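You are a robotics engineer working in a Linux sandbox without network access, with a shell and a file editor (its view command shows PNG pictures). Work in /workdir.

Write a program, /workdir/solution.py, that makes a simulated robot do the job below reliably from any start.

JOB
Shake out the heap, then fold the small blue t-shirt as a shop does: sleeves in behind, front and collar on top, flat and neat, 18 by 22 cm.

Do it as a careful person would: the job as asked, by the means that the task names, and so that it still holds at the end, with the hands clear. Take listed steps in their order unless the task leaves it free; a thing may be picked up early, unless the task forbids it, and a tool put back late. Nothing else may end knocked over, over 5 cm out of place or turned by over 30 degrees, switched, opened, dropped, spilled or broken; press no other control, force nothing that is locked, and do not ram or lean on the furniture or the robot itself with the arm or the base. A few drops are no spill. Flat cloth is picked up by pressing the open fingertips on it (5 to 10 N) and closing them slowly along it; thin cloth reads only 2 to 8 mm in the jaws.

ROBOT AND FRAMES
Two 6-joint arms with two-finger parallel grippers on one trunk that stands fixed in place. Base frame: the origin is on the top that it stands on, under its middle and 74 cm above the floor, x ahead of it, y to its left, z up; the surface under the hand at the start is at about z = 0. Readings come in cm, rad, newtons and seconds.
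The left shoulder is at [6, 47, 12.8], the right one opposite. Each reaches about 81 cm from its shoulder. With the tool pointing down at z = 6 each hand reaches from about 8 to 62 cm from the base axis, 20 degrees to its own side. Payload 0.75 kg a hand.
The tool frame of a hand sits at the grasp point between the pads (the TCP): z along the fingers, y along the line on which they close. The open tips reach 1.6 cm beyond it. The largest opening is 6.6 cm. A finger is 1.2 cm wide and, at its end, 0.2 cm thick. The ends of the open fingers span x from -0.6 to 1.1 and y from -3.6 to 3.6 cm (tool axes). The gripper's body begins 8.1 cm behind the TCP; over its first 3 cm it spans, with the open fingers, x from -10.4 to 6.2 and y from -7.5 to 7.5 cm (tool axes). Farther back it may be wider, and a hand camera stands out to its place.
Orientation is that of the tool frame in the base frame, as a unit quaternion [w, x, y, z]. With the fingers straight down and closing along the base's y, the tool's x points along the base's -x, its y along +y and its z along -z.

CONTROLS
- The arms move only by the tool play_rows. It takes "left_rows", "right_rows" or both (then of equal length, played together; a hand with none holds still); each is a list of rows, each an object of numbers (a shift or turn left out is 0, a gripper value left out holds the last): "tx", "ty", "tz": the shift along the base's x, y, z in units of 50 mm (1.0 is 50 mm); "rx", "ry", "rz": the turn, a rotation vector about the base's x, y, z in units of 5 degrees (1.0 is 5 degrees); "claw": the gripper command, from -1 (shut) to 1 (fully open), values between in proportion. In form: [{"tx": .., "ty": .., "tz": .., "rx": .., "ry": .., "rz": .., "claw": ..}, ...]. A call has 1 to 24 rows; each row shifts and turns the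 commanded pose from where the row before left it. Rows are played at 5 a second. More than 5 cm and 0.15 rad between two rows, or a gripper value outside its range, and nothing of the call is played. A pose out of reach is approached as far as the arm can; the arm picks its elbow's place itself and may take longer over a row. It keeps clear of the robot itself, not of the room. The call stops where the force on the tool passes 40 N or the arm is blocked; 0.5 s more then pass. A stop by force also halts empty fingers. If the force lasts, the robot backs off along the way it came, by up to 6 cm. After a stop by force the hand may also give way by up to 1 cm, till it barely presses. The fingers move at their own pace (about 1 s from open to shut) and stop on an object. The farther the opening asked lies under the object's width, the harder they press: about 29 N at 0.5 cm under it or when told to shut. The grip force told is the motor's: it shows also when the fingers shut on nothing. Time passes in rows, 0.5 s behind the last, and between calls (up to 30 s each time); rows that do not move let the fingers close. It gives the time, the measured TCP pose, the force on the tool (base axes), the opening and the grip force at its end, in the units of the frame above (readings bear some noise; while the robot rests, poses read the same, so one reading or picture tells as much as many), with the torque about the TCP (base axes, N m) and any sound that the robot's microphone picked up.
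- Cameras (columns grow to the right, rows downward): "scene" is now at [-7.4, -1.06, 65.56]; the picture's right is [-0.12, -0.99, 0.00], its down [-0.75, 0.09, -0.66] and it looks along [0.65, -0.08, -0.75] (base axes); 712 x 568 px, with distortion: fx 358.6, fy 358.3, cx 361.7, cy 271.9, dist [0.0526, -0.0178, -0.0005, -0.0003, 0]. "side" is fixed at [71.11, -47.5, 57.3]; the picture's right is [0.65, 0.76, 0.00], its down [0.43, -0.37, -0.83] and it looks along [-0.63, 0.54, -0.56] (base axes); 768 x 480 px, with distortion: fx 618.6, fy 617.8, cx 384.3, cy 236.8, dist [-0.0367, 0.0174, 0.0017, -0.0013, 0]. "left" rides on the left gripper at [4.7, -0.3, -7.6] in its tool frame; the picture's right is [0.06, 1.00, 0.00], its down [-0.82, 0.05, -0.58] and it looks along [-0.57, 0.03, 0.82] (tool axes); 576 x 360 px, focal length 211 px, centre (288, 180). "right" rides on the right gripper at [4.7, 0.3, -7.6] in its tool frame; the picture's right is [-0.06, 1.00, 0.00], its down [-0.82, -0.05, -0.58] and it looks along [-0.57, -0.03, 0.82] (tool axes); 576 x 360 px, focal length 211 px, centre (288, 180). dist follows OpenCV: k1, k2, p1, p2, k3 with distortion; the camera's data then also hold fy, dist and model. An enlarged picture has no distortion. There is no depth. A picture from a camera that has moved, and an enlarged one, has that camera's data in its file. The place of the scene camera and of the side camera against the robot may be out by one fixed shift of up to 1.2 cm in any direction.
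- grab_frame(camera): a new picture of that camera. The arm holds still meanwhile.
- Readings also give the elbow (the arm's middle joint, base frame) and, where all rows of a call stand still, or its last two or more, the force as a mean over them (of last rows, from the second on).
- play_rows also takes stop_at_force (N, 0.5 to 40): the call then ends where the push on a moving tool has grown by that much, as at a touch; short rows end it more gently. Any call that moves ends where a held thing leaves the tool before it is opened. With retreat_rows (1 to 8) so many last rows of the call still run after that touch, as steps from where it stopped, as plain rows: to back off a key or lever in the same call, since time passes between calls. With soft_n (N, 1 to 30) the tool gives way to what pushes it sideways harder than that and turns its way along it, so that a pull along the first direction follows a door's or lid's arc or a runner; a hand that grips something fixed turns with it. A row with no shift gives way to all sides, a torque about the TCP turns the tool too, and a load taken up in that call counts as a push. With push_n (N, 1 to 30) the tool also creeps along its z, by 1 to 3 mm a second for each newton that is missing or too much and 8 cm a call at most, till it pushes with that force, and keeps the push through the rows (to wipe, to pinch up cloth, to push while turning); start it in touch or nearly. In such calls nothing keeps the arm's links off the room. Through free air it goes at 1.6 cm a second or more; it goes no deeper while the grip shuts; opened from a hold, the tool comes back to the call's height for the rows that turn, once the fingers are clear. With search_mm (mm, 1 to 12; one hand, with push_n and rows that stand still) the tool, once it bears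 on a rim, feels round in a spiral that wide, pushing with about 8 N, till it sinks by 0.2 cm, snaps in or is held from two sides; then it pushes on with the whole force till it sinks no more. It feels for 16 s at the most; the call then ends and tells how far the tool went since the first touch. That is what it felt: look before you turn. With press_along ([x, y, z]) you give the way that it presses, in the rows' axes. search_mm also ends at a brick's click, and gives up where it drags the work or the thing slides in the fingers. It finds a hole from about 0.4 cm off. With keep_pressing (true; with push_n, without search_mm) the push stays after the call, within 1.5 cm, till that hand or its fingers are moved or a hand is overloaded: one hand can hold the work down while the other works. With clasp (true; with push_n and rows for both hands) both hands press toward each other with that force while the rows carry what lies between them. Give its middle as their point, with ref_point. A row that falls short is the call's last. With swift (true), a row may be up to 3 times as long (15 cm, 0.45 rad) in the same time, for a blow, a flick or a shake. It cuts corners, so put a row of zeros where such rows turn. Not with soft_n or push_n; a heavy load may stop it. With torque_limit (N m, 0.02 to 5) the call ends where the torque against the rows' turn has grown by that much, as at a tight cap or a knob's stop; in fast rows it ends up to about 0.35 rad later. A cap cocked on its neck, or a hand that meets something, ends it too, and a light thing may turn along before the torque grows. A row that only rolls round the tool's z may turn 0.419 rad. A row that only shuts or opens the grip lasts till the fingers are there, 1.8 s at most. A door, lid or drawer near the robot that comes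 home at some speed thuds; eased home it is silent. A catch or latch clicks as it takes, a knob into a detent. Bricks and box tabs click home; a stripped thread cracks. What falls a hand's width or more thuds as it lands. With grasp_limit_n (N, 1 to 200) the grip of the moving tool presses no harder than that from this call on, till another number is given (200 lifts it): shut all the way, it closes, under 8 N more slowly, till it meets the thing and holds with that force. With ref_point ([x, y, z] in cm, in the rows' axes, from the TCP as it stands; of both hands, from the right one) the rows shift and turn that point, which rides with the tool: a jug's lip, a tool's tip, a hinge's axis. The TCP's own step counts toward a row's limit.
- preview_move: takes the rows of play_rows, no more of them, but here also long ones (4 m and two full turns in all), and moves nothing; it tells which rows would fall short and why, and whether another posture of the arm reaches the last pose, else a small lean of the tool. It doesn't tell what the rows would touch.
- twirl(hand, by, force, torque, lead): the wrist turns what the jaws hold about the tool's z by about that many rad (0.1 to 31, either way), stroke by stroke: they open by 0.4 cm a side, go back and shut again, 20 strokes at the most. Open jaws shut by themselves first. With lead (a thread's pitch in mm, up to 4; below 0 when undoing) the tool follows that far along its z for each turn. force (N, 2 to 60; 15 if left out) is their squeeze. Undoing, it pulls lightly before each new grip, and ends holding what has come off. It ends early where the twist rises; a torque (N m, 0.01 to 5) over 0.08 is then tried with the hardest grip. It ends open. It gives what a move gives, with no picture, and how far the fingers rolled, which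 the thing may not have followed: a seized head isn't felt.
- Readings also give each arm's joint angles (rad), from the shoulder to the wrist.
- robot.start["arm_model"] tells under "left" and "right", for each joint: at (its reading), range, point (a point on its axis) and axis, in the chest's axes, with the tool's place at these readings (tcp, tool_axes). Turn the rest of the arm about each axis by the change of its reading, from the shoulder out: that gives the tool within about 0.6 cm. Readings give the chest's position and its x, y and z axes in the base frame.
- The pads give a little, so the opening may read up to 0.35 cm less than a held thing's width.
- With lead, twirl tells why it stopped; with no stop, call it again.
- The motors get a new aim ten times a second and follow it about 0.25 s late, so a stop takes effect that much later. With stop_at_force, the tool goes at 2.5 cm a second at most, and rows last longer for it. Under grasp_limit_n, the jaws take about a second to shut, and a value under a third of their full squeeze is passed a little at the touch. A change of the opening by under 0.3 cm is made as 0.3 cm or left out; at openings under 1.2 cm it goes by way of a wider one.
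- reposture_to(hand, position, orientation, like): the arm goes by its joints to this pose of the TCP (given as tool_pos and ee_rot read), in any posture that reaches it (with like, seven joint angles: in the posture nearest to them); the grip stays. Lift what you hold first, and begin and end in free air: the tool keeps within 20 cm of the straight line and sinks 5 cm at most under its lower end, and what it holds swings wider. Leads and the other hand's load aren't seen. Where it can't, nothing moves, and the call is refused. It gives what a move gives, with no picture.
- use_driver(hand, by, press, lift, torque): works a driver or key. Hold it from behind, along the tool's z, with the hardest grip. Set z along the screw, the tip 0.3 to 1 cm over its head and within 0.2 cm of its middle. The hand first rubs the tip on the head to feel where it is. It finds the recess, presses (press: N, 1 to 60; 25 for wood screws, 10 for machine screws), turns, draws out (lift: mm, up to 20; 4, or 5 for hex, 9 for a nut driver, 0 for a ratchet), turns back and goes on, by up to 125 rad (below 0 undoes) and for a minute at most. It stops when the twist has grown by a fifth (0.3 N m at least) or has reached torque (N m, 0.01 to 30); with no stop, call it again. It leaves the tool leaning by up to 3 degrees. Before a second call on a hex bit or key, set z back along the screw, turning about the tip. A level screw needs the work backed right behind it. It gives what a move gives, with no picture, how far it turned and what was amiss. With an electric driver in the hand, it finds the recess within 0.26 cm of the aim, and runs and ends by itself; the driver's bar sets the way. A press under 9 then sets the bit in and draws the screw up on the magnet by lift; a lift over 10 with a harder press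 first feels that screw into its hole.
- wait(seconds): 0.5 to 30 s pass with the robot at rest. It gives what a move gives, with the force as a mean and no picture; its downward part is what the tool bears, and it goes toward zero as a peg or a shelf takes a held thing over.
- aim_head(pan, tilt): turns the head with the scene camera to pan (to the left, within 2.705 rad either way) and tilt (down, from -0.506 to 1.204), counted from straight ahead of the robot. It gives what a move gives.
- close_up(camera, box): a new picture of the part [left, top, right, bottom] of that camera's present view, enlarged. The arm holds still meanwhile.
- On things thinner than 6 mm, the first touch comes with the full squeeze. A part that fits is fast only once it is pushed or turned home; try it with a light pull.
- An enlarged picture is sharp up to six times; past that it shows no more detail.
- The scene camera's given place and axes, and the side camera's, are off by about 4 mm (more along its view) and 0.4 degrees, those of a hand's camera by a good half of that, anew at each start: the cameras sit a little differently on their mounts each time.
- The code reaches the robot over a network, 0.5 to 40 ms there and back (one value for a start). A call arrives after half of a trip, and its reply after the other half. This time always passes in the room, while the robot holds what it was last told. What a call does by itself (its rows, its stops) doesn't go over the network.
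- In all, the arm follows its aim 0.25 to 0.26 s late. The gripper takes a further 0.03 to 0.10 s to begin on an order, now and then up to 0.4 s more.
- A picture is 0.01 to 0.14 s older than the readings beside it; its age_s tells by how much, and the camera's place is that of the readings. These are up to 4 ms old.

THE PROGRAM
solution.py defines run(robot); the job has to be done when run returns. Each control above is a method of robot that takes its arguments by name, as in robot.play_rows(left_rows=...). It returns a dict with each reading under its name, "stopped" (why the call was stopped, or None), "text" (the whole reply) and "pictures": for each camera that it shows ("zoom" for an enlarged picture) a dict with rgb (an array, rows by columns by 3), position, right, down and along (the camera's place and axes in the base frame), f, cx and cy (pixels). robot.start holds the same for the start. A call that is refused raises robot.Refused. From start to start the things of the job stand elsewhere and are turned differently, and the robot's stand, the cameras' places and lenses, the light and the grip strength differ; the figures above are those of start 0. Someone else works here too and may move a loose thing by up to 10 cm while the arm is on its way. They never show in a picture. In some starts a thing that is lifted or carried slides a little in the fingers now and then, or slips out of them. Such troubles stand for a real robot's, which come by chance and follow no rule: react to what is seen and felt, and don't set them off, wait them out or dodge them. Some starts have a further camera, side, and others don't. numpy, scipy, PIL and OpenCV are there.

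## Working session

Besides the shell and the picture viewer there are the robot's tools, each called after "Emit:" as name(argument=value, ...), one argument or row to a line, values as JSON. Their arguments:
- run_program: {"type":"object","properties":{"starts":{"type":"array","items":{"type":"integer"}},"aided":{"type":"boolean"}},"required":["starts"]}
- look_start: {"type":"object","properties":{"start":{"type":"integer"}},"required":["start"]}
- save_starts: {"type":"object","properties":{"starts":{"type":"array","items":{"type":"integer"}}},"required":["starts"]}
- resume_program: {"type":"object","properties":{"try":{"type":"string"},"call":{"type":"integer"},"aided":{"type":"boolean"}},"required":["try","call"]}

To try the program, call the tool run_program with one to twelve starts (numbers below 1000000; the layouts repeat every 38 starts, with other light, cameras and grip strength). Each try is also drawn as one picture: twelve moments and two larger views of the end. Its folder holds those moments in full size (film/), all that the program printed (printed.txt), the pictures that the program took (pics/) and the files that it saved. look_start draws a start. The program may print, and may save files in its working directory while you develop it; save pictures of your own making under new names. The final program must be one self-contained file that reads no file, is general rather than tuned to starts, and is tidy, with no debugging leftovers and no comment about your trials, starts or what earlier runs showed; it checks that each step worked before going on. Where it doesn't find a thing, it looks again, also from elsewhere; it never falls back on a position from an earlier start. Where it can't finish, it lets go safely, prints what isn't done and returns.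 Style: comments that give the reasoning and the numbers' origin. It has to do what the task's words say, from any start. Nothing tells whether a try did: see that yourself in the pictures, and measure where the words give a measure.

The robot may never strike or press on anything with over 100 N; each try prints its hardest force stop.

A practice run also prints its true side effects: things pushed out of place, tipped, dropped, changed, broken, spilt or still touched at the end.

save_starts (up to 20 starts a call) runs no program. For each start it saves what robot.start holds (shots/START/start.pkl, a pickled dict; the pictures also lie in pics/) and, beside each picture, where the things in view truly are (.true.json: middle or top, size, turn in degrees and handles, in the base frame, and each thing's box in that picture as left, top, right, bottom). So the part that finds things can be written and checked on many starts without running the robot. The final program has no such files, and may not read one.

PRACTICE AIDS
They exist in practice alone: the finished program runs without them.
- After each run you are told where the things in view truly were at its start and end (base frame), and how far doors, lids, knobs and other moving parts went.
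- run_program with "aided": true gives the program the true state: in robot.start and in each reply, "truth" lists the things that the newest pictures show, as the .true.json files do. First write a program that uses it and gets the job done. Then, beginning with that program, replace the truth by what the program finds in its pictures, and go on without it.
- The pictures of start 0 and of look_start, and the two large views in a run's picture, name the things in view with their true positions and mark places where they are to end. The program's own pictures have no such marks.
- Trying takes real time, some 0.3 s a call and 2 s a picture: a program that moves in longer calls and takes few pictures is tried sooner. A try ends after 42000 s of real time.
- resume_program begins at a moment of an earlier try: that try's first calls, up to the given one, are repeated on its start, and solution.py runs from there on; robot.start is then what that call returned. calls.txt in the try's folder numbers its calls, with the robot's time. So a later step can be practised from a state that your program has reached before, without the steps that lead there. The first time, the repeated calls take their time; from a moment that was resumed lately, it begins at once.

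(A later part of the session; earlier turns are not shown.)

```bash
cd /workdir && sed -n 470,900p src/main.py
```

```text
    r, g, b = np.moveaxis(colours.astype(float), -1, 0)
    bright = r > 0.7 * b[shirt].sum() / max(shirt.sum(), 1)
    red = (r - g > np.minimum(0.4 * r + 6, 45)) & (r > b + 30) & (b > g - 10) & bright
    front = ndimage.binary_opening(red) & (hull > 0)
    shirt = ndimage.binary_fill_holes(largest(shirt | ndimage.binary_closing(shirt | front, iterations=2)))
    return View(shirt, front & shirt, ~shirt & is_bare(colours))


def area(mask):
    return mask.sum() * CELL**2


def covers(mask, points):
    """Which of these points lie on a mask of the grid."""
    cells = np.round((points - GRID[0, 0])[..., :2] / CELL).astype(int)
    return mask[tuple(np.moveaxis(np.clip(cells, 0, np.array(mask.shape) - 1), -1, 0))]


class Table:
    """The straight edges of the table ahead of the robot; it may be shorter than the shirt, or stand askew."""

    def __init__(self, shot):
        # Rays fan out from the post. The wood ends where a ray first turns darker or less red, by 4 % a cell.
        rays = flat(np.radians(np.arange(-62, 63)))[:, None] * np.arange(12, 85, CELL)[:, None]
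        colour = sample(shot, rays).astype(float)
        unknown = ndimage.binary_dilation((colour.max(-1) == 0) | covers(see(shot).cloth, rays), np.ones((3, 21)))
        slope = ndimage.gaussian_filter1d(np.log(colour + 10), 1.2, axis=1, order=1)
        step = (np.maximum(-slope[..., 0], 1.5 * (slope[..., 2] - slope[..., 0])) > 0.04) & ~unknown
        hits = rays[np.arange(len(rays)), np.minimum(step.argmax(1) + 1, rays.shape[1] - 1)][step.any(1)]
        self.bias = np.zeros(3)
        self.edges, normals = [(flat(0.0), 85.0)], flat(np.radians(np.arange(-100, 100, 0.5)))
        # An edge is a line through ten hits or more with fewer beyond it, which a shadow's rim is not.
        rest = hits
        while len(rest) >= 10:
            offsets = normals @ rest.T
            near = abs(offsets[:, :, None] - offsets[:, None, :]) < 2 * CELL
            which, through = np.unravel_index(np.argmax(near.sum(-1) * (offsets > 25)), offsets.shape)
            on_line = near[which, through]
            if on_line.sum() < 10:
                break
            distance = offsets[which][on_line].mean()
            if (hits @ normals[which] > distance + 1.5).sum() < on_line.sum():
                self.edges.append((normals[which], distance))
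            rest = rest[abs(offsets[which] - distance) > 1]

    def margin(self, points):
        """How far these points lie inside the nearest edge."""
        return np.min([distance - (points - self.bias) @ normal for normal, distance in self.edges], 0)


Corner = namedtuple("Corner", "point inward sharp")


def corners(mask):
    """The outline's convex corners, 3 cm apart or more. sharp is 0 on a straight edge and 0.25 at a right angle."""
    # Blurred to a pinch's size, the mask is as full on its outline as the angle there is wide.
    soft = cv2.GaussianBlur(mask.astype(np.float32), (0, 0), 1.4 / CELL)
    slope = np.stack([*np.gradient(soft), np.zeros_like(soft)], -1)
    lines = cv2.findContours(mask.astype(np.uint8), cv2.RETR_EXTERNAL, cv2.CHAIN_APPROX_NONE)[0]
    if not lines:
        return []
    columns, rows = max(lines, key=len)[:, 0].T
    sharp = ndimage.gaussian_filter1d(0.53 - soft[rows, columns].astype(float), 1, mode="wrap")
    peaks = (sharp == ndimage.maximum_filter1d(sharp, int(6 / CELL), mode="wrap")) & (sharp > 0.05)
    return [Corner(GRID[r, c], unit(slope[r, c]), s) for r, c, s in zip(rows[peaks], columns[peaks], sharp[peaks])]


def outermost(mask, near, direction, radius):
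    """The point of the mask that lies farthest in that direction, within the radius of a place."""
    points = GRID[mask]
    points = points[norm(points - level(near, 0)) < radius]
    if not len(points):
        raise Mishap("the cloth is not where it was expected")
    return points[np.argmax(points @ direction)]


def misfit(mask, start, end):
    """How badly the line from start to end fits the outline, with the cloth on its left (0: well, 2: not at all)."""
    along = start + np.linspace(0.15, 0.95, 25)[:, None, None] * (end - start)
    aside = np.array([1.0, 1.6, 2.2])[:, None] * np.cross(UP, unit(end - start))
    return 1 - covers(mask, along + aside).mean() + covers(mask, along - aside).mean()


def hems(mask):
    """Frames of the outline's stretches that look like the hem, best first, each with its left and right corner.

    The hem is straight, as long as the body is wide (less its wrinkles), and a seam leaves each end about square.
    """
    found = []
    tips = [c.point for c in corners(mask) if c.sharp > 0.1]
    for left in tips:
        for right in tips:
            span = norm(left - right)
            if not BODY - 7 < span < BODY + 2:
                continue
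            frame = Frame((left + right) / 2, wrap(bearing(left - right) - np.pi / 2))
            seams = 11 * flat(frame.angle + np.radians(np.arange(-21, 22, 3)))
            fault = (misfit(mask, left, right) + min(misfit(mask, left + seam, left) for seam in seams)
                     + min(misfit(mask, right, right + seam) for seam in seams))
            # Cloth drawn toward the robot has straight sides anyway, so a hem that lies sideways must fit better.
            if fault < (0.2 if abs(frame.u[0]) > 0.5 else 0.05):
                found.append((fault + 0.02 * abs(span - BODY), frame, (left, right)))
    return [f[1:] for f in sorted(found, key=lambda f: f[0])]


def edge_line(shot, frame, side, first, last):
    """(w at u = 0, slope) of the cloth's edge on one side between two u; None if under 3 cm of it are in plain view."""
    us, ws = np.arange(-4, LENGTH + 4, CELL), side * np.arange(-26, 26, CELL)
    colours = sample(shot, frame.at(*mesh(us, ws), NAP[2]))
    cloth, bare = ndimage.binary_opening(is_blue(colours), iterations=2), is_bare(colours)
    index = len(ws) - 1 - cloth[:, ::-1].argmax(1)
    beyond = np.minimum(index[:, None] + np.arange(3, 6), len(ws) - 1)
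    good = cloth.any(1) & np.take_along_axis(bare, beyond, 1).all(1) & (us > first) & (us < last)
    if good.sum() < 3 / CELL:
        return None
    us, ws = us[good], ws[index[good]] + side * CELL / 2
    # Bulges of over 0.5 cm lose their weight, and the 100 cm2 keep a short stretch from giving a wild slope.
    weights = np.ones(len(us))
    for _ in range(5):
        middle = np.average(us, weights=weights), np.average(ws, weights=weights)
        slope = (weights * (us - middle[0]) * (ws - middle[1])).sum() / ((weights * (us - middle[0])**2).sum() + 100)
        line = np.array([middle[1] - slope * middle[0], slope])
        weights = 1 / (1 + ((ws - line[0] - slope * us) / 0.5)**2)
    return line


# ---------------------------------------------------------------- handling the cloth

TOP = 47.0  # from this height the shirt's length hangs free
PARK = {h: np.array([27.0, 35.0 * SIDE[h], 19.0]) for h in HANDS}  # beside the sleeves, out of the head's way
AHEAD = (0, 0.85)  # the head's pan and tilt that show the table from the post to beyond the shirt
SHUT = dict.fromkeys(HANDS, 0.0)
Held = namedtuple("Held", "point offset")  # the pinched spot as the head sees it, and from there to the hand's tip


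class Hold:
    """The hands that hold the shirt, and how they stand to the line between them."""

    def __init__(self, rig, angle):
        self.hands = [h for h in HANDS if rig.holds(h)]
        if not self.hands:
            raise Mishap("the shirt is not in the fingers")
        left, right = rig.tip(self.hands[0]), rig.tip(self.hands[-1])
        self.span, self.height = norm(left - right), (left[2] + right[2]) / 2
        self.frame = Frame((left + right) / 2, wrap(bearing(left - right) - np.pi / 2) if self.span else angle)
        self.yaws = {h: split(h, rig.tip(h), rig.turn(h))[2] - self.frame.angle for h in self.hands}

    def at(self, frame, u, z):
        """The hands' places with the held line across a frame; a single hand keeps to its own side."""
        return {h: frame.at(u, SIDE[h] * max(self.span / 2, 5), z) for h in self.hands}

    def path(self, start, end, heights):
        """Places for the hands while the held line slides and turns from one frame to the other."""
        steps = []
        for t in np.linspace(0, 1, 9)[1:]:
            between = Frame(start.origin * (1 - t) + end.origin * t, start.angle * (1 - t) + end.angle * t)
            steps.append(self.at(between, 0, heights(t)))
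        return {h: [step[h] for step in steps] for h in self.hands}

    def turns(self, frame, u, z, lean):
        """Turns that keep the cloth untwisted as far as the wrists allow, the fingers leaning toward the collar."""
        tips, wishes = self.at(frame, u, z), {}
        for h, tip in tips.items():
            yaw = heading(h, tip) + np.clip(self.yaws[h] + frame.angle - heading(h, tip), -1.7, 1.7)
            wishes[h] = spin(-lean * frame.w) @ join(yaw * UP)
        return plan_carry(tips, wishes)


class Bench:
    """Looking at the cloth, pinching it and letting it go."""

    def __init__(self, robot):
        self.rig = Rig(robot)
        self.shot = self.view = None  # the head's last look
        self.table = self.place = None  # place: the frame in which the shirt is to be spread
        self.released = []  # where the hands last let go
        self.errors = []  # the scene camera's bias, as each hand's camera has found it

    def survey(self):
        """Find the table's edges and the best place on it for the spread shirt."""
        self.park()
        self.rig.head(*AHEAD)
        self.table = Table(self.rig.picture())
        self.choose_place()
        LOG("table", [(round(float(np.degrees(bearing(n))), 1), round(float(d), 1)) for n, d in self.table.edges])  #DEV

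    def choose_place(self):
        """Weigh the hem's room before the post against the arms' reach and the shirt's room on the table."""
        places = lattice(np.arange(5.5, 16, 0.5), np.arange(-7, 8)).reshape(-1, 3)
        # Nearer than 13 cm to the post the hands must lean to reach the hem, and nearer than 10.5 they get cramped.
        cost = 0.6 * np.maximum(13 - places[:, 0], 0)**2 + 16 * np.maximum(10.5 - places[:, 0], 0)
        for side in (1, -1):
            # Hem corner (by the other hand), cuff, cuff when folded, shoulder; upright, a hand reaches 59 cm.
            for u, w, hand in ((1.5, 15, -1), (32, 23, 1), (32, -4, 1), (40, 7.5, 1)):
                reach = norm((places + [u, side * w, 0] - SHOULDER[HAND[side * hand]])[:, :2])
                cost += np.maximum(reach - 59, 0)**2 / 20
            # A cuff over the edge does little harm, the shoulders over it take a step more.
            for u, w, weight in ((32, 23, 1), (LENGTH, 8, 6)):
                cost += weight * np.maximum(1.5 - self.table.margin(places + [u, side * w, 0]), 0)**2
        self.place = Frame(places[np.argmin(cost)], 0)
        LOG("place", self.place.origin, cost.min(), "bias", self.rig.bias)  #DEV

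    def look(self):
        """The shirt's mask. If it is not ahead (even heaped it covers over 100 cm2), the head looks about."""
        if self.errors:
            self.rig.bias = self.table.bias = np.median(self.errors, 0)
            self.choose_place()
        for elsewhere in (None, (0.5, 1.0), (-0.5, 1.0), (0, 1.2)):
            if elsewhere:
                self.rig.head(*elsewhere)
            self.shot = self.rig.picture()
            self.view = see(self.shot)
            if elsewhere:
                self.rig.head(*AHEAD)
            if area(self.view.cloth) > 100:
                LOG("look area", area(self.view.cloth), "fish", area(self.view.front))  #DEV
                return self.view.cloth
        raise Mishap("the shirt is not in sight")

    def realign(self, hand, grip, learn):
        """The shift after which the hand's own camera sees the same outline round the grip as the head did.

        That camera shares the soft arm's errors with the fingers, so it shows where they will really land.
        """
        def square(cells):
            return lattice(*[np.arange(-cells, cells + 1) * CELL] * 2)

        # A pattern of 5 cm round the grip is sought up to 3 cm off, the sum of the cameras' and the arm's errors.
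        near, shifts = square(25), square(15)
        view = see(self.rig.picture(hand), level(grip.point, 0) + NAP + square(25 + 15))
        pattern = (2.0 * covers(self.view.cloth, grip.point + near) - 1) * np.exp(-(norm(near) / 3.5)**2)
        seen = view.cloth.astype(np.float32) - view.bare
        score = cv2.matchTemplate(seen, pattern.astype(np.float32), cv2.TM_CCORR)
        score /= cv2.matchTemplate(abs(seen), abs(pattern).astype(np.float32), cv2.TM_CCORR) + 50
        # A straight edge fits all along itself; the small cost of a shift settles that.
        best = np.unravel_index(np.argmax(score - 0.012 * norm(shifts)**2), score.shape)
        LOG("realign", hand, grip.point, shifts[best], float(score[best]))  #DEV
        if learn and score[best] > 0.8:
            self.errors.append(self.rig.bias + shifts[best])
        return shifts[best]

    def nearest_tip(self, hand, grip):
        """The most pointed free end that the hand's own camera sees near the grip.

        A heap is too high for its outline to look alike from two sides, so it cannot be realigned.
        """
        view = see(self.rig.picture(hand))
        heap = largest(ndimage.binary_opening(~view.bare, iterations=2) & (norm(GRID - grip.point) < 16))
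        tips = [c for c in corners(heap) if norm(c.point - grip.point) < 8
                and covers(view.cloth, c.point + c.inward) and self.table.margin(c.point) > 0]
        if not tips:
            return grip
        best = max(tips, key=lambda c: 30 * c.sharp - norm(c.point + 2.0 * c.inward - grip.point))
        LOG("tip", hand, grip.point, "->", best.point, best.sharp)  #DEV
        return tip_grip(best, 2.0, grip.opening)

    def was_moved(self, grips):
        """Whether cloth now lies near the grips where the last look showed bare table."""
        near = np.any([norm(GRID - g.point) < 12 for g in grips.values()], 0)
        bare = ndimage.binary_erosion(self.view.bare, iterations=7)  # 1.4 cm are within realign's range
        return area(near & bare & is_blue(sample(self.rig.picture(), GRID + NAP))) > 8

    def pinch(self, grips, heap=False):
        """Pinch the cloth with each hand of grips; what each holds, or None if one stays empty."""
        rig, hover = self.rig, 8.0 if heap else 4.0  # just above the cloth, where the hand's camera sees the spot
        turns = rig.plan(grips)[1]
        LOG("pinch", {h: np.round(g.point[:2], 1).tolist() for h, g in grips.items()}, "cost", 0)  #DEV
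        if turns is None:
            raise Mishap("the cloth is out of reach")
        LOG("  turns", {h: np.degrees(split(h, grips[h].point, turns[h])).round().tolist() for h in grips})  #DEV
        aims, shifts, empty = dict(grips), dict.fromkeys(grips, np.zeros(3)), list(grips)

        def at(z):
            return {h: spot_of(aims[h], turns[h]) + z * UP for h in empty}

        legs = [Leg(FREE, at(hover + 6), turns, {h: g.opening for h, g in grips.items()}), Leg(3.0, at(hover))]
        if any(rig.tip(h)[2] < 12 for h in grips):  # a low hand first rises out of the cloth
            legs.insert(0, Leg(2.5, {h: rig.tip(h) + 7 * UP - 2 * rig.turn(h)[:, 2] for h in grips}))
        rig.move(*legs)
        if any(norm(rig.tip(h) - aim) > 4 for h, aim in at(hover).items()):
            raise Mishap("a hand did not get to the cloth")
        if self.was_moved(grips):
            raise Mishap("the shirt was moved")
        if heap:
            better = {h: self.nearest_tip(h, g) for h, g in grips.items()}
            grips = better if rig.plan(better)[1] else grips
        # A pinch misses where it lands short or only one fingertip presses. So each new try goes farther in, presses
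        # longer and tilts the hand one way or the other, by the 6 degrees that it may be off.
        for attempt, tilt in enumerate((0, 0.12, -0.1)):
            for h in empty:
                grip = grips[h]
                if not heap:
                    shifts[h] = self.realign(h, grip, learn=not attempt)
                aims[h] = grip._replace(point=grip.point + shifts[h] + 0.7 * attempt * grip.inward,
                                        finger=grip.finger + 0.3 * attempt * unit(grip.finger))
            legs = []
            cramped = any(gap(spheres(h, aim, turns[h]), FIXTURES) < 0.5 for h, aim in at(0).items())
            if cramped or heap and not attempt:
                better = rig.plan({h: aims[h] for h in empty})[1]
                LOG("replan", better is not None)  #DEV
                if better is None:
                    raise Mishap("the cloth is out of reach")
                turns.update(better)
                legs.append(Leg(FREE, at(hover), turns))
            tilted = {h: spin(np.copysign(1, turns[h][:, 1] @ aims[h].finger) * tilt * np.cross(turns[h][:, 1], UP))
                      @ turns[h] for h in empty}
            rig.move(*legs, Leg(2.5, at(2.6), tilted), Leg(1.0, at(0.7)))  # the hand sags up to 1 cm: slow at the end
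            rig.press(empty, 6, 4 + 3 * attempt, shut=True)  # the sheet's 5 to 10 N, as friction adds some
            empty = [h for h in empty if not rig.holds(h)]
            if not empty:
                return {h: Held(rig.tip(h) + finger_of(aims[h], turns[h]) - shifts[h], shifts[h] + rig.tip(h)[2] * UP)
                        for h in grips}
            LOG("EMPTY", empty)  #DEV
            wider = {h: grips[h].opening + 0.6 * (attempt + 1) for h in empty}
            rig.move(Leg(3.0, {h: rig.tip(h) + 7 * UP for h in empty}, None, wider),
                     Leg(3.0, {h: rig.tip(h) + 5 * UP for h in empty}))
        return None

    def park(self, hands=HANDS, onward=None):
        """Draw the fingers back along their own line, so that no cloth comes along, and take the hands aside.

        onward: a stroke that a hand makes first, to lay down the end that it held.
        """
        rig = self.rig
        for _ in range(2):
            first, back = {}, {}
            for h in hands:
                for share in (1, 0.5, 0):  # more nearly straight up where the post is in the way
                    first[h] = rig.tip(h) + share * (onward or {}).get(h, 0)
                    back[h] = first[h] - 4 * rig.turn(h)[:, 2] * [share, share, 1]
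                    if gap(spheres(h, back[h], rig.turn(h)), FIXTURES) > SLACK:
                        break
            legs = [Leg(2.0, back), Leg(FAST, {h: level(back[h], max(back[h][2], 10)) for h in hands}),
                    Leg(FREE, {h: PARK[h] for h in hands}, {h: join(heading(h, PARK[h]) * UP) for h in hands})]
            if onward:
                legs.insert(0, Leg(1.5, first))
            if rig.move(*legs):
                break
            onward = None

    def park_idle(self, hold):
        """Take a hand that holds nothing out of the way; the list of such hands."""
        idle = [h for h in HANDS if h not in hold.hands]
        self.rig.release(idle)
        if any(norm(self.rig.tip(h) - PARK[h]) > 4 for h in idle):
            self.park(idle)
        return idle

    def let_go(self, onward=None):
        """Open both hands and park them. A shirt held aloft is first laid down, well away from the table's edge."""
        rig, place = self.rig, self.place
        for _ in range(3):
            if any(rig.holds(h) and rig.tip(h)[2] > 12 for h in HANDS):
                LOG("ALOFT")  #DEV
                hold, onward = Hold(rig, place.angle), None
                self.park_idle(hold)
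                rig.move(Leg(FAST, hold.at(place, 16, TOP), hold.turns(place, 16, TOP, 0.7), SHUT),
                         Leg(FAST, hold.at(place, 8, 5), hold.turns(place, 8, 5, 0.4)))
        self.released = [level(rig.tip(h), 0) for h in HANDS]
        rig.release(HANDS, 2.0 if onward else 3.0)
        if any(norm(rig.tip(h) - PARK[h]) > 4 for h in HANDS):
            self.park(HANDS, onward)


# ---------------------------------------------------------------- shaking out

Hang = namedtuple("Hang", "sag length aside front")


class Shaking(Bench):
    """From a heap to a shirt that lies flat on its face at its place."""

    def __init__(self, robot):
        super().__init__(robot)
        self.flings = 0  # since the last package
        self.mishaps = 0  # since the last fling

    def choose_tips(self, mask):
        """Grips on two ends of the heap that are pointed, far apart and not those just held; on one if need be."""
        rig = self.rig
        tips = [c for c in corners(mask) if self.table.margin(c.point + 2 * c.inward) > 1]
        grips = [tip_grip(c, 2.0, 5.0) for c in tips]
        # Worth is counted in cm of span: a right angle is worth 10, an awkward pose costs 3 a unit.
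        worth = [40 * min(c.sharp, 0.27) + 0.5 * min([25] + [norm(c.point - p) for p in self.released]) for c in tips]
        pairs = sorted(((worth[i] + worth[j] + min(norm(a.point - b.point), 34), i, j)
                        for i, a in enumerate(tips) for j, b in enumerate(tips)
                        if norm(a.point - b.point) > 13 and bearing(a.point - b.point) > 0), reverse=True)
        best = (-np.inf, None)
        for value, i, j in pairs[:12]:
            if value > best[0]:
                in_file = abs(unit(tips[i].point - tips[j].point)[1]) < 0.3  # then either hand can take either end
                for left, right in ((i, j), (j, i))[:1 + in_file]:
                    both = {"left": grips[left], "right": grips[right]}
                    best = max(best, (value - 3 * rig.plan(both)[0], both), key=lambda b: b[0])
        if best[1] is None:
            singles = [(w - 3 * rig.plan({h: g})[0], {h: g}) for w, g in zip(worth, grips) for h in HANDS]
            best = max([best] + singles, key=lambda b: b[0])
        if best[1] is None:
            raise Mishap("no end of the shirt is in reach")
        return best[1]

    def hem_grips(self, frame, ends, swap):
        """Grips over the hem, a finger's width from its corners; with swap, the shirt will be turned over."""
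        grips = {}
        for side, end in zip((1, -1), ends):
            hand, out = HAND[-side if swap else side], side * frame.w
            # At the shirt's place the arms head 1.2 rad inward.
            later = wrap(self.place.angle - frame.angle - np.pi * swap) + heading(hand, end) + 1.2 * SIDE[hand]
            grips[hand] = edge_grip(end - 1.2 * out, frame.u, 2.0, frame.u - 0.5 * out, later)
        return grips

    def choose_hem(self, mask):
        """Grips on a hem that shows and can be brought round without crossing the arms, or None."""
        for frame, ends in hems(mask):
            if min(self.table.margin(np.array(ends))) < 0.5:
                continue
            for swap in (True, False) if area(self.view.front) > PRINT / 4 else (False, True):
                grips = self.hem_grips(frame, ends, swap)
                if abs(wrap(self.place.angle - frame.angle - np.pi * swap)) < 1.9 and self.rig.plan(grips)[1]:
                    return grips
        return None

    def room(self, aside):
        """How far ahead of the shirt's place there is table for a bundle 16 cm wide."""
        us = np.arange(15, 42.0)
        inside = np.minimum(*[self.table.margin(self.place.at(us, aside + w)) for w in (8, -8)]) > 2.5
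        return us[inside].max(initial=15)

    def hanging(self, hold):
        """How the cloth hangs: the sag of its upper edge, its lowest end's depth and place, the print's area."""
        middle = np.mean([self.rig.tip(h) for h in hold.hands], 0)
```

```bash
cd /workdir && sed -n 900,1320p src/main.py
```

```text
        middle = np.mean([self.rig.tip(h) for h in hold.hands], 0)
        drops, ws = np.arange(-2, middle[2] + 2, CELL), np.arange(-30, 30, CELL)
        view = see(self.rig.picture(), middle + ws[:, None] * self.place.w - drops[:, None, None] * UP)
        centre, rows = view.cloth[:, abs(ws) < 2].any(1), np.flatnonzero(view.cloth.any(1))
        if not centre.any():
            return Hang(0.0, LENGTH, 0.0, 0.0)
        return Hang(drops[centre.argmax()], drops[rows[-1]], ws[view.cloth[rows[-1]]].mean(), area(view.front))

    def hang_up(self, by_hem, shake):
        """Lift the shirt by what the hands hold, shake it if asked, and pull it taut; (the hold, how it hangs)."""
        rig, place = self.rig, self.place
        hold = Hold(rig, place.angle)
        idle = self.park_idle(hold)
        # It hangs over the table, should it slip, and in the head's view. From one hand it hangs longer.
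        u, top = min(20 if by_hem else 28, self.room(0) - 3), TOP + 6 * len(idle)
        path = hold.path(hold.frame, Frame(place.at(u, 0), place.angle),
                         lambda t: hold.height + (top - hold.height) * t**0.7)
        legs = [Leg(6, path, hold.turns(place, u, top, 0.7), SHUT)]
        if shake:  # two jerks down and up, in rows nearly as long as swift allows
            legs += [Leg(14, hold.at(place, u + ahead, top + z)) for ahead, z in ((4, -7), (-2, 2), (4, -7), (0, 0))]
        rig.move(*legs)
        for tries in (2, 1, 0):
            if not all(rig.holds(h) for h in hold.hands):
                LOG("SLIP")  #DEV
                return self.hang_up(by_hem, False)
            if tries == 2:
                rig.wait(1.0)  # about one swing of the cloth
            hang = self.hanging(hold)
            span = norm(rig.tip(hold.hands[0]) - rig.tip(hold.hands[-1]))
            LOG("hang span", span, "sag", hang.sag, "length", hang.length, "aside", hang.aside, "fish", hang.front)  #DEV
            # The length of a parabola with that sag; the hem's is known.
            taut = min(np.hypot(span, 2.3 * max(hang.sag, 0)), 44)
            if by_hem:
                taut = BODY - 1.5 if hang.sag > 1.5 and tries == 2 else 0
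            if idle or not tries or taut < span + SLACK:
                break
            hold.span = taut + 0.5
            rig.move(Leg(3, hold.at(place, u, top), hold.turns(place, u, top, 0.7)))
        return hold, hang

    def lay_out(self, hold, hang):
        """Set the lowest end down far out and draw the rest toward the robot, sinking as fast; the hands keep hold."""
        place = self.place
        high = float(np.clip(hang.length, 18, TOP + 2)) + 3
        run = min(high + 3, self.room(hang.aside))
        low = max(high - 0.92 * run, 2.0)
        self.rig.move(Leg(FAST, hold.at(place, run, high), hold.turns(place, run, high, 0.6)),
                      Leg(5.5, hold.at(place, 2, low), hold.turns(place, 2, low, 0.4)))

    def regrasp(self, mask, age):
        """Keep one grip, and take the end that lies farthest from it with the other hand; the grips' new ages.

        What hung lowest is a true corner of the shirt, so this leads to the corners of the hem in a few rounds.
        """
        rig, options = self.rig, []
        for corner in corners(mask):
            ahead = self.place.of(corner.point)[0]
            if ahead > 11 and self.table.margin(corner.point + corner.inward) > 0:  # clear of the holding hands
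                for hand in [h for h in HANDS if not rig.holds(h)] or HANDS:
                    apart = norm(corner.point - level(rig.tip(HAND[-SIDE[hand]]), 0))
                    # A grip that has lasted two rounds, or holds a thick bunch, is the one to give up.
                    stale = 30 * (age[hand] >= 2) + 25 * max(rig.width(hand) - 0.5, 0)
                    worth = ahead + 0.6 * apart + 30 * min(corner.sharp, 0.25) + stale
                    options.append((worth, hand, tip_grip(corner, 1.7, 4.4)))
        if not options:
            raise Mishap("the shirt shows no free end")
        options = sorted(options, key=lambda o: -o[0])[:5]
        _, hand, grip = max(options, key=lambda o: o[0] - 3 * rig.plan({o[1]: o[2]})[0])
        LOG("regrasp", hand, grip.point)  #DEV
        rig.release([hand])
        self.pinch({hand: grip})
        return {h: 0 if h == hand else age[h] + 1 for h in HANDS}

    def turn_round(self, hold):
        """The back faces the robot: lay the hem down a quarter turned; grips to take it up with the hands swapped."""
        LOG("TURN")  #DEV
        rig = self.rig
        far = self.table.margin(np.zeros(3)) - 4
        hold.span = min(hold.span, far - 11)  # the hem must fit between the post and the table's edge
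        x = min(28.0, far - hold.span / 2)
        side = max((1, -1), key=lambda s: self.table.margin(np.array([x + hold.span / 2, 20.0 * s, 0])))
        frame = Frame((x, -5.0 * side), side * np.pi / 2)
        path = hold.path(Hold(rig, 0).frame, Frame(frame.at(22, 0), frame.angle), lambda t: TOP - 12 * t * t)
        low, end = hold.at(frame, 9, 8), hold.at(frame, 0, 1.3)
        rig.move(Leg(FAST, path, hold.turns(frame, 22, TOP - 12, 0.3)),
                 Leg(FAST, {h: [low[h], end[h]] for h in HANDS}, hold.turns(frame, 0, 1.3, 0.3)))
        self.let_go()
        mask = self.look()
        zoom(self)  #DEV
        ends = [outermost(mask, end[h], SIDE[h] * frame.w - frame.u, 6) for h in HANDS]
        return self.hem_grips(frame, ends, swap=True)

    def fling(self, hold):
        """Swing the shirt out by its hem and draw it back, so that it settles flat, the collar first."""
        place = self.place
        hold.span += 0.5
        self.flings, self.mishaps = self.flings + 1, 0
        # Out by the shirt's length, then down at 45 degrees, on which cloth is laid without being dragged or heaped.
        self.rig.move(Leg(13, hold.at(place, 45, TOP), hold.turns(place, 45, TOP, 0.7)),
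                      Leg(9, hold.at(place, 33, 36)),
                      Leg(6, hold.at(place, 13, 12.5), hold.turns(place, 2, 1.3, 0.65)),
                      Leg(4, hold.at(place, 2, 1.3)))

    def shake_out(self, mask, frame):
        """Work from any two ends toward the hem's corners, and fling the shirt out by these.

        frame: that of a shirt whose lower body already lies flat, or None.
        """
        hem, age = self.choose_hem(mask), dict.fromkeys(HANDS, 0)
        if hem is None and frame:
            ends = [outermost(mask, frame.at(0, side * BODY / 2), side * frame.w - frame.u, 6) for side in (1, -1)]
            hem = self.hem_grips(frame, ends, swap=False)
        if hem is None:
            LOG("== tips")  #DEV
            self.pinch(self.choose_tips(mask), heap=True)
        for step in range(9):  # a tangle that lasts so long is better begun afresh
            if self.rig.now["t"] > GIVE_UP:
                break
            if hem:
                LOG("== hem")  #DEV
                self.rig.release(HANDS)
                self.pinch(hem)
                age = dict.fromkeys(HANDS, 0)
            hold, hang = self.hang_up(bool(hem), shake=bool(hem) or step == 0)
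            # It was the hem if the hands are the body's width apart and about the whole length hangs from them.
            if hem and hold.span > BODY - 7 and hang.length > LENGTH - 8.5:
                if hang.front > PRINT / 4:
                    self.fling(hold)
                    break
                hem = self.turn_round(hold)
                continue
            self.lay_out(hold, hang)
            mask = self.look()
            zoom(self)  #DEV
            hem = self.choose_hem(mask)
            if hem is None:
                age = self.regrasp(mask, age)
        self.let_go()


# ---------------------------------------------------------------- folding

SEAM, FOLD = 21, 36  # up to which u a side is straight: an open one below its sleeve, a folded one below the shoulder


class Folding(Shaking):
    """From the spread shirt to the package."""

    def __init__(self, robot):
        super().__init__(robot)
        self.packages = 0

    def edge(self, frame, side, first, last):
        line = edge_line(self.shot, frame, side, first, last)
        if line is None:
            raise Mishap("the shirt's edges are hidden")
        return line

    def squared(self, frame, sides):
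        """(frame, width, length): laid along the edges on these sides (side -> last u), from the hem's middle."""
        points = GRID[self.view.cloth]
        for _ in range(2):
            us, ws = frame.of(points)
            hem = np.percentile(us, 1)
            frame = Frame(frame.at(hem, np.median(ws[us < hem + 20])), frame.angle)
            slope = np.mean([self.edge(frame, side, 3, last)[1] for side, last in sides.items()])
            frame = Frame(frame.origin, frame.angle + slope)
        us, ws = frame.of(points)
        left, right = (self.edge(frame, side, 3, SEAM) @ [1, 12] for side in (1, -1))  # in the stretch's middle
        hem = np.median([us[abs(ws - w) < 0.5].min(initial=9) for w in np.linspace(right + 2, left - 2, 9)])
        return Frame(frame.at(hem, (left + right) / 2), frame.angle), left - right, us.max() - hem

    def depth(self, frame):
        """How far from the hem the folded sides are borne by the table."""
        us = np.arange(10, 60, CELL)
        return us[np.minimum(*[self.table.margin(frame.at(us, w)) for w in (8, -8)]) > 0].max(initial=10)

    def spread(self, mask):
        """(the frame of a shirt whose lower body lies flat, or None; whether all of it is fit to fold)."""
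        try:
            frame, width, length = self.squared(self.place, {1: SEAM, -1: SEAM})
        except Mishap:
            return None, False
        # The body's shape, less 2 cm all round, must be covered as far as it is on the table; the shoulders slope.
        us, ws = mesh(np.arange(2, 39, 0.5), np.arange(-14, 14.1, 0.5))
        body = covers(mask, frame.at(us, ws)) | (self.table.margin(frame.at(us, ws)) < 1)
        low, high = body[us < 20].mean(), body[(us > 20) & (us < 40.5 - 0.5 * abs(ws))].mean()
        LOG("spread?", frame.origin, np.degrees(frame.angle), "width", width, "length", length, "low", low, "high", high, "sleeves", np.array([(side * frame.of(GRID[mask])[1]).max() for side in (1, -1)]))  #DEV
        if not (BODY - 3.5 < width < BODY + 2 and low > 0.97 and length > min(33, self.depth(frame) - 2)):
            return None, False
        in_reach = abs(frame.angle - self.place.angle) < 0.25 and norm(frame.origin - self.place.origin) < 6
        whole = length > min(LENGTH - 3.5, self.depth(frame) - 1) and high > 0.95
        for side in (1, -1):
            # A sleeve that does not show may lie under the chest, and would end on top. Three flings would free it.
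            shows = (side * frame.of(GRID[mask])[1]).max() > width / 2 + 1.2
            whole &= shows or self.flings > 2 or self.table.margin(frame.at(30, side * 19)) < 1
        return frame, in_reach and whole and area(self.view.front) < PRINT / 6 and self.mishaps < 2

    def fold_line(self, frame, side, first):
        """(distance from the frame's axis at the hem, slope) of the line on which a side is to be folded."""
        # The strip gets 18 cm wide where it is halved, and a little wider above, so that the upper half hides the
        # lower. Shoulders that hang over the table's edge flare by themselves, so there it is kept narrower.
        overhang = np.clip(LENGTH - self.depth(frame), 0, 8)
        strip = np.array([WIDE - 1.4, 0.055 - 0.008 * overhang])
        if not first:
            return strip + side * self.edge(frame, -side, 1, FOLD)
        # The collar's two corners show where the middle is up there. Lifting the side draws the shirt 0.8 cm after it.
        tips = [frame.of(c.point) for c in corners(self.view.cloth)]
        collar = [w for u, w in tips if u > LENGTH - 5 and abs(w) < WIDE / 2]
        LOG("collar", np.array(collar))  #DEV
        return strip / 2 + [0.8, side * np.mean(collar) / LENGTH if len(collar) == 2 else 0]

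    def side_grips(self, frame, width, side):
        """Grips on a side: its own hand takes the cuff, the other one reaches across to the seam by the hem."""
        mask, out = self.view.cloth, side * frame.w
        seam = edge_line(self.shot, frame, side, 1, 12)
        corner = outermost(mask, frame.at(0, side * width / 2), out - frame.u, 6)
        on_table = mask & (self.table.margin(GRID) > 0.8)
        about = frame.at(min(32, self.depth(frame)), side * (width / 2 + 4))
        cuff = outermost(on_table, about, out + 0.15 * frame.u, 9)
        # Grips are 2 cm deep, since more cloth beyond the fingers would stay doubled; a narrow cuff needs 0.7 more.
        sleeve = side * frame.of(cuff)[1] > width / 2 + 3
        grips = {HAND[side]: edge_grip(cuff - 0.5 * frame.u, -out, 2.0 + 0.7 * sleeve, -out)}
        for up in (2.0, 3.0, 4.0, 5.0, 6.0):  # as near the hem as the post allows
            u = frame.of(corner)[0] + up
            edge = corner + up * frame.u if seam is None else frame.at(u, seam @ [1, u])
            grips[HAND[-side]] = edge_grip(edge, -out, 2.0, 0.3 * frame.u - out)
            if self.rig.plan(grips)[1]:
                break
        return grips

    def fold_side(self, frame, side, first):
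        """Fold one side with its sleeve onto the back; the new frame."""
        rig = self.rig
        frame, width, _ = self.squared(frame, {1: SEAM, -1: SEAM} if first else {-side: FOLD})
        out, near, far = side * frame.w, HAND[-side], HAND[side]
        goal = self.fold_line(frame, side, first)
        held = self.pinch(self.side_grips(frame, width, side))
        if not held:
            raise Mishap("the side was not caught")
        # Each spot goes to its mirror image, less the 0.9 cm that the round of the fold takes up. The arch is lower
        # than a half circle so that it does not tug, and the hand at the hem leans over as the cloth turns.
        arcs, wishes = {}, {}
        for h, height, onward, lean in ((near, 1.8, 0.0, 0.6), (far, 2.4, 0.9, 0.0)):
            u, w = frame.of(held[h].point)
            end = frame.at(u + onward, side * (2 * goal @ [1, u] - side * w + 0.9), height) + held[h].offset
            arcs[h] = arch(rig.tip(h), end, 0.38)
            wishes[h] = spin(side * lean * frame.u) @ join(split(h, rig.tip(h), rig.turn(h)) * UP)
        ends = {h: arcs[h][-1] for h in HANDS}
        rig.move(Leg(3.0, {near: arcs[near] + 1.8 * UP, far: arcs[far] + 0.8 * UP}, plan_carry(ends, wishes), SHUT))
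        if not all(rig.holds(h) for h in HANDS):
            raise Mishap("the side slipped out of the fingers")
        # The hands set the cloth down. Where the shoulder stands out, the cuff is drawn on by about twice as much.
        for _ in range(2):
            us, ws = frame.of(GRID[see(rig.picture()).cloth])
            spare = (side * ws - goal[0] - goal[1] * us)[us > min(30, self.depth(frame) - 5)].max(initial=0) - CELL
            LOG("fold", "goal", goal, "spare", spare)  #DEV
            ends[far] = level(rig.tip(far) - out * np.clip(1.8 * spare, 0, 4.5), ends[far][2])
            rig.move(Leg(1.5, ends))
            if spare < 1:
                break
        self.let_go({near: -3 * out})
        mask = self.look()
        zoom(self)  #DEV
        frame, width, _ = self.squared(frame, {side: FOLD} if first else {1: FOLD, -1: FOLD})
        stray = (side * frame.of(GRID[mask])[1]).max() - width / 2
        LOG("side done: width", width, "stray", stray, "lines", edge_line(self.shot, frame, 1, 1, 36), edge_line(self.shot, frame, -1, 1, 36))  #DEV
        if max(abs(width - ((BODY + WIDE) / 2 if first else WIDE - 1)), stray) > 4:  # half of a flap's width
            raise Mishap("the side did not stay folded")
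        return frame

    def haul_in(self, frame, width, travel):
        """Draw shoulders that hang over the table's edge onto the table, the slack into a pleat; the length now."""
        rig, depth = self.rig, self.depth(frame)
        u = min(depth - 3.2, max(1.5 * travel + 4, 16))  # the pleat's three layers need room between hands and hem
        grips = {h: Grip(frame.at(u, SIDE[h] * (width / 2 - 1.3)), frame.angle, -SIDE[h] * frame.w, 3.8) for h in HANDS}
        if not self.pinch(grips):
            raise Mishap("the sides were not caught")
        arcs = {h: arch(rig.tip(h), rig.tip(h) - travel * frame.u + 2.5 * UP, 0.2) for h in HANDS}
        rig.move(Leg(3.0, arcs, None, SHUT))
        self.let_go()
        length = frame.of(GRID[self.look()])[0].max()
        zoom(self)  #DEV
        LOG("hauled: length", length, "depth", depth)  #DEV
        if length > depth + 1.5:
            raise Mishap("the shoulders still hang over the table's edge")
        return length

    def fold_across(self, frame):
        """Carry the shoulders over onto the hem, which turns the front and the collar up; the strip's frame."""
        rig = self.rig
        frame, width, length = self.squared(frame, {1: FOLD, -1: FOLD})
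        slack, overhang = 0, LENGTH - self.depth(frame)
        if overhang > 1:  # the outer fingertip needs table beyond the shoulder
            length = self.haul_in(frame, width, overhang + 1.5)
            slack = LENGTH - 0.5 - length
        grips = {}
        for h in HANDS:  # 3 cm deep, so that the folded side and its sleeve are caught too
            out = SIDE[h] * frame.w
            corner = outermost(self.view.cloth, frame.at(length - 3, SIDE[h] * width / 2), frame.u + 1.4 * out, 7)
            corner = corner - 1.2 * out
            corner -= max(-self.table.margin(corner), 0) * frame.u
            grips[h] = edge_grip(corner, -frame.u, 3.0, -frame.u - 0.5 * out)
        held = self.pinch(grips)
        if not held:
            raise Mishap("the shoulders were not caught")
        # First the strip is pulled out: any pleat opens, and the hem leaves the post by up to 9 cm (the arms' reach),
        # so that the package lies free and on the table.
        pull = slack + np.clip(min(14.5 - frame.origin @ frame.u, self.depth(frame) - LONG + 0.5), 0, 9)
        # The upper half is to be LONG; the round of this thick fold and the give of the grips take up 2.9 cm.
        crease = length - LONG - 2.9
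        spots = {h: frame.of(held[h].point) for h in HANDS}
        # The hands part a little to smooth the chest, but not beyond the package's corners.
        part = np.clip(WIDE / 2 - 0.3 - (spots["left"][1] - spots["right"][1]) / 2, -0.6, 0.6)
        starts, arcs = {}, {}
        for h, (u, w) in spots.items():
            starts[h] = rig.tip(h) + pull * frame.u + (1.5 + 0.15 * slack) * UP
            end = frame.at(2 * crease - u + pull, w + part * SIDE[h], 2.0) + held[h].offset
            arcs[h] = arch(starts[h], end, 0.25)  # low, so that the sleeves do not fall out
        LOG("across: length", length, "spots", np.array(list(spots.values())), "part", part, "pull", pull, "hem", frame.origin)  #DEV
        wishes = {h: spin(-0.7 * frame.w) @ rig.turn(h) for h in HANDS}  # the fingers turn over with the cloth
        rig.move(Leg(3.0, starts, None, SHUT), Leg(3.5, arcs, plan_carry({h: arcs[h][-1] for h in HANDS}, wishes)))
        if not all(rig.holds(h) for h in HANDS):
            raise Mishap("a shoulder slipped out of the fingers")
        self.let_go()
        return frame

    def outline(self, frame):
        """(the frame at the middle of the smallest rectangle round the package, its width, its length, the view)."""
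        self.look()
        zoom(self)  #DEV
        view = see(self.shot, GRID + 1.5 * UP)  # the package's outline lies at half its height
        frames = [Frame(frame.origin, frame.angle + a) for a in np.radians(np.arange(-20, 21, 2))]
        boxes = [np.percentile(f.of(GRID[view.cloth]), [0.5, 99.5], axis=1) for f in frames]
        frame, box = min(zip(frames, boxes), key=lambda b: np.ptp(b[1], axis=0).prod())
        length, width = np.ptp(box, axis=0) / 0.99
        return Frame(frame.at(*box.mean(0)), frame.angle), width, length, view

    def pat(self, frame):
        """Press the package flat with the open fingertips: by the fold, where it is highest, then over the sleeves."""
        rig = self.rig
        frame, width, length, _ = self.outline(frame)
        LOG("BEFORE", width, length)  #DEV
        for hands, back, aside in ((["right"], 6, 0), (HANDS, 4.5, 6), (HANDS, 13, 6)):
            spots = {h: frame.at(length / 2 - back, SIDE[h] * aside) for h in hands}
            turns = rig.plan({h: Grip(spots[h], frame.angle, frame.u, 5.0) for h in hands})[1]
            if turns:
                if rig.move(Leg(FREE, {h: spots[h] + 8 * UP for h in hands}, turns, dict.fromkeys(hands, 5.0)),
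                            Leg(2.5, {h: spots[h] + 1.8 * UP for h in hands})):
                    rig.press(hands, 8, 6)
                rig.move(Leg(3, {h: rig.tip(h) + 8 * UP for h in hands}))
        self.park()

    def flaws(self, frame):
        """What is wrong with the package. The bounds widen with each one, as folding anew has its own risks."""
        _, width, length, view = self.outline(frame)
        LOG("RESULT", width, length, "fill", area(view.cloth) / width / length, "fish", area(view.front), "post", norm(GRID[view.cloth]).min())  #DEV
        if "side" in self.rig.robot.start["pictures"]: self.rig.robot.grab_frame(camera="side")  #DEV
        ease = 1 + 0.3 * self.packages
        self.packages, self.flings = self.packages + 1, 0
        off = max(abs(width - WIDE), abs(length - LONG))
        # The collar's notch and the sloping shoulders leave some 4 % of the rectangle empty.
        checks = {f"it measures {width:.1f} by {length:.1f} cm": off < 1.5 * ease,
                  "its outline is not square": area(view.cloth) / (width * length) > 1 - 0.07 * ease,
                  "its front is not on top": area(view.front) > PRINT / 2,
                  "it touches the post": norm(GRID[view.cloth]).min() > FIXTURES[0, 3]}
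        return [flaw for flaw, passed in checks.items() if not passed]

    def do(self):
        """Work till the shirt is folded or the time is up; what is still amiss."""
        self.survey()
        flaws = ["it is not shaken out"]
        for _ in range(40):
            mask = self.look()
            zoom(self)  #DEV
            frame, ready = self.spread(mask)
            if self.rig.now["t"] > GIVE_UP + 40 * ready:  # a shirt that has just been spread is still folded
                break
            flaws = ["it is not folded"]
            try:
                if not ready:
                    self.shake_out(mask, frame)
                    continue
                LOG("== fold")  #DEV
                frame = self.fold_side(frame, 1, first=True)
                frame = self.fold_side(frame, -1, first=False)
                frame = self.fold_across(frame)
                self.pat(frame)
                flaws = self.flaws(frame)
                LOG("FLAWS", flaws)  #DEV
                if not flaws or self.rig.now["t"] > REDO_TILL:
                    break
            except (Mishap, self.rig.robot.Refused) as mishap:
                LOG("MISHAP", mishap)  #DEV
                flaws.append(str(mishap))
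                self.mishaps += 1
                self.let_go()
        return flaws


def zoom(job):  #DEV
    uv = project(job.shot, GRID[job.view.cloth]); lo, hi = uv.min(0) - 15, uv.max(0) + 15  #DEV
    job.rig.robot.close_up(camera="scene", box=[float(max(lo[0], 0)), float(max(lo[1], 0)), float(min(hi[0], 711)), float(min(hi[1], 567))]); job.rig.n += 1  #DEV
def run(robot):
    exec(VARIANTS, globals(), {"robot": robot})  #DEV
    job = Folding(robot)
    try:
        flaws = job.do()
    except (Mishap, robot.Refused) as mishap:  # the shirt is lost from sight, or the arms cannot be parked
        flaws = [str(mishap)]
        job.rig.release(HANDS)
    except Exception:  #DEV
        import traceback; LOG(traceback.format_exc()); flaws = ["crash"]  #DEV
    print("Not done: " + "; ".join(flaws) + "." if flaws else "The shirt is shaken out and folded.")
```

```bash
cd /workdir && cat hangset.py && cat hangplot.py && ls && ls runs | tail -30
```

```text
import sys,glob,re,ast,pickle,numpy as np,cv2
sys.path.insert(0,'src'); import main as M
from tools import *
D=[]
for run in sorted(glob.glob('runs/0*_start*')):
    if int(run[5:8])<6: continue
    try: L=open(run+'/log.txt').read().split('\n')
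    except: continue
    f=[p for p in pics(run,'scene') if not p.endswith('000_scene.png')]
    byhem=False
    for i,l in enumerate(L):
        if l.startswith('== hem'): byhem=True
        if l.startswith(('regrasp','== tips')): byhem=False
        if l.startswith('hang span') and '[{' in L[i-1]:
            tr=[t for t in ast.literal_eval(L[i-1][L[i-1].index('[{'):]) if 'shirt' in t['name']]
            if not tr: continue
            tr=tr[0]
            j=max(j for j in range(i) if 'rows=' in L[j]); tips=[np.array(ast.literal_eval(t)) for t in re.findall(r'[LR] (\[.*?\])',L[j])]
            if len(tips)<2: continue
            marks=dict(zip(['H1','H2','C1','C2'],tr['own_corners'])); marks['N']=tr['neck']
            lab=[min((round(float(np.linalg.norm(np.array(p)-t))),n) for n,p in marks.items()) for t in tips]
            p=f[sum(' pic scene' in x for x in L[:i])-1]; shot=load(p)
            mid=(tips[0]+tips[1])/2; w=M.unit((tips[0]-tips[1])*[1,1,0])
            drops,ws=np.arange(-2,mid[2]+2,.2),np.arange(-30,30,.2)
            v=M.see(shot,mid+ws[:,None]*w-drops[:,None,None]*M.UP)
            D.append(dict(run=run[5:],pic=p,lab=lab,span=float(np.linalg.norm(tips[0]-tips[1])),mid=mid,cloth=v.cloth,front=v.front,byhem=byhem,last=not any(x.startswith('hang') for x in L[i+1:i+5]),line=l))
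pickle.dump(D,open('hangset.pkl','wb'))
from collections import Counter
print(len(D),Counter((d['byhem'],'+'.join(sorted(n for _,n in d['lab']))) for d in D if d['last']))
import pickle,numpy as np,cv2,sys
from PIL import Image
D=[d for d in pickle.load(open('hangset.pkl','rb')) if d['last']]
def ln(d):
    r=np.flatnonzero(d['cloth'].any(1)); return r[-1]*.2-2 if len(r) else 0
S=[d for d in D if ln(d)>35 and d['span']<33]
hh=lambda d:sorted(n for _,n in d['lab'])==['H1','H2']
S.sort(key=lambda d:(hh(d),d['byhem'],-max(x for x,_ in d['lab'])))
print(len(S),sum(map(hh,S)))
ims=[]
for d in S[108:228]:
    im=np.zeros((290,300,3),np.uint8); n=min(len(d['cloth']),290)
    im[:n][d['cloth'][:n,::-1]]=(70,110,190) if hh(d) else (130,130,130); im[:n][d['front'][:n,::-1]]=(255,0,0)
    im=cv2.resize(im,None,fx=.52,fy=.52,interpolation=cv2.INTER_AREA)
    cv2.putText(im,' '.join(f'{n}+{x}' for x,n in d['lab'])+' %.0f'%d['span']+'h'*d['byhem'],(2,146),0,.42,(255,255,0),1); ims.append(im)
while len(ims)%12: ims.append(ims[0]*0)
Image.fromarray(np.vstack([np.hstack(ims[i:i+12]) for i in range(0,len(ims),12)])).save('v/hangset.png')
asym.py
build.py
ed.py
ends.py
fake.py
folds.py
geo.py
grid.py
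hang.py
hangplot.py
hangset.pkl
hangset.py
loop.py
montage.py
pics
pinchcheck.py
res.py
runs
seq.py
shots
skew.py
sleeve.py
solution.py
src
start0
steps.py
t_col.py
t_col2.py
t_col3.py
t_flare.py
t_gap.py
t_hem.py
t_hem2.py
t_hem3.py
t_place.py
t_reach.py
t_stray.py
t_table.py
t_tips.py
tabs.pkl
tools.py
v
013_start275
013_start279
013_start283
013_start288
014_start255
015_start255
016_start300
016_start303
016_start306
016_start308
016_start312
016_start314
016_start316
016_start321
016_start322
016_start326
016_start333
016_start335
017_start341
017_start344
017_start345
017_start346
017_start351
017_start355
017_start359
017_start363
017_start364
017_start365
017_start376
017_start402
```

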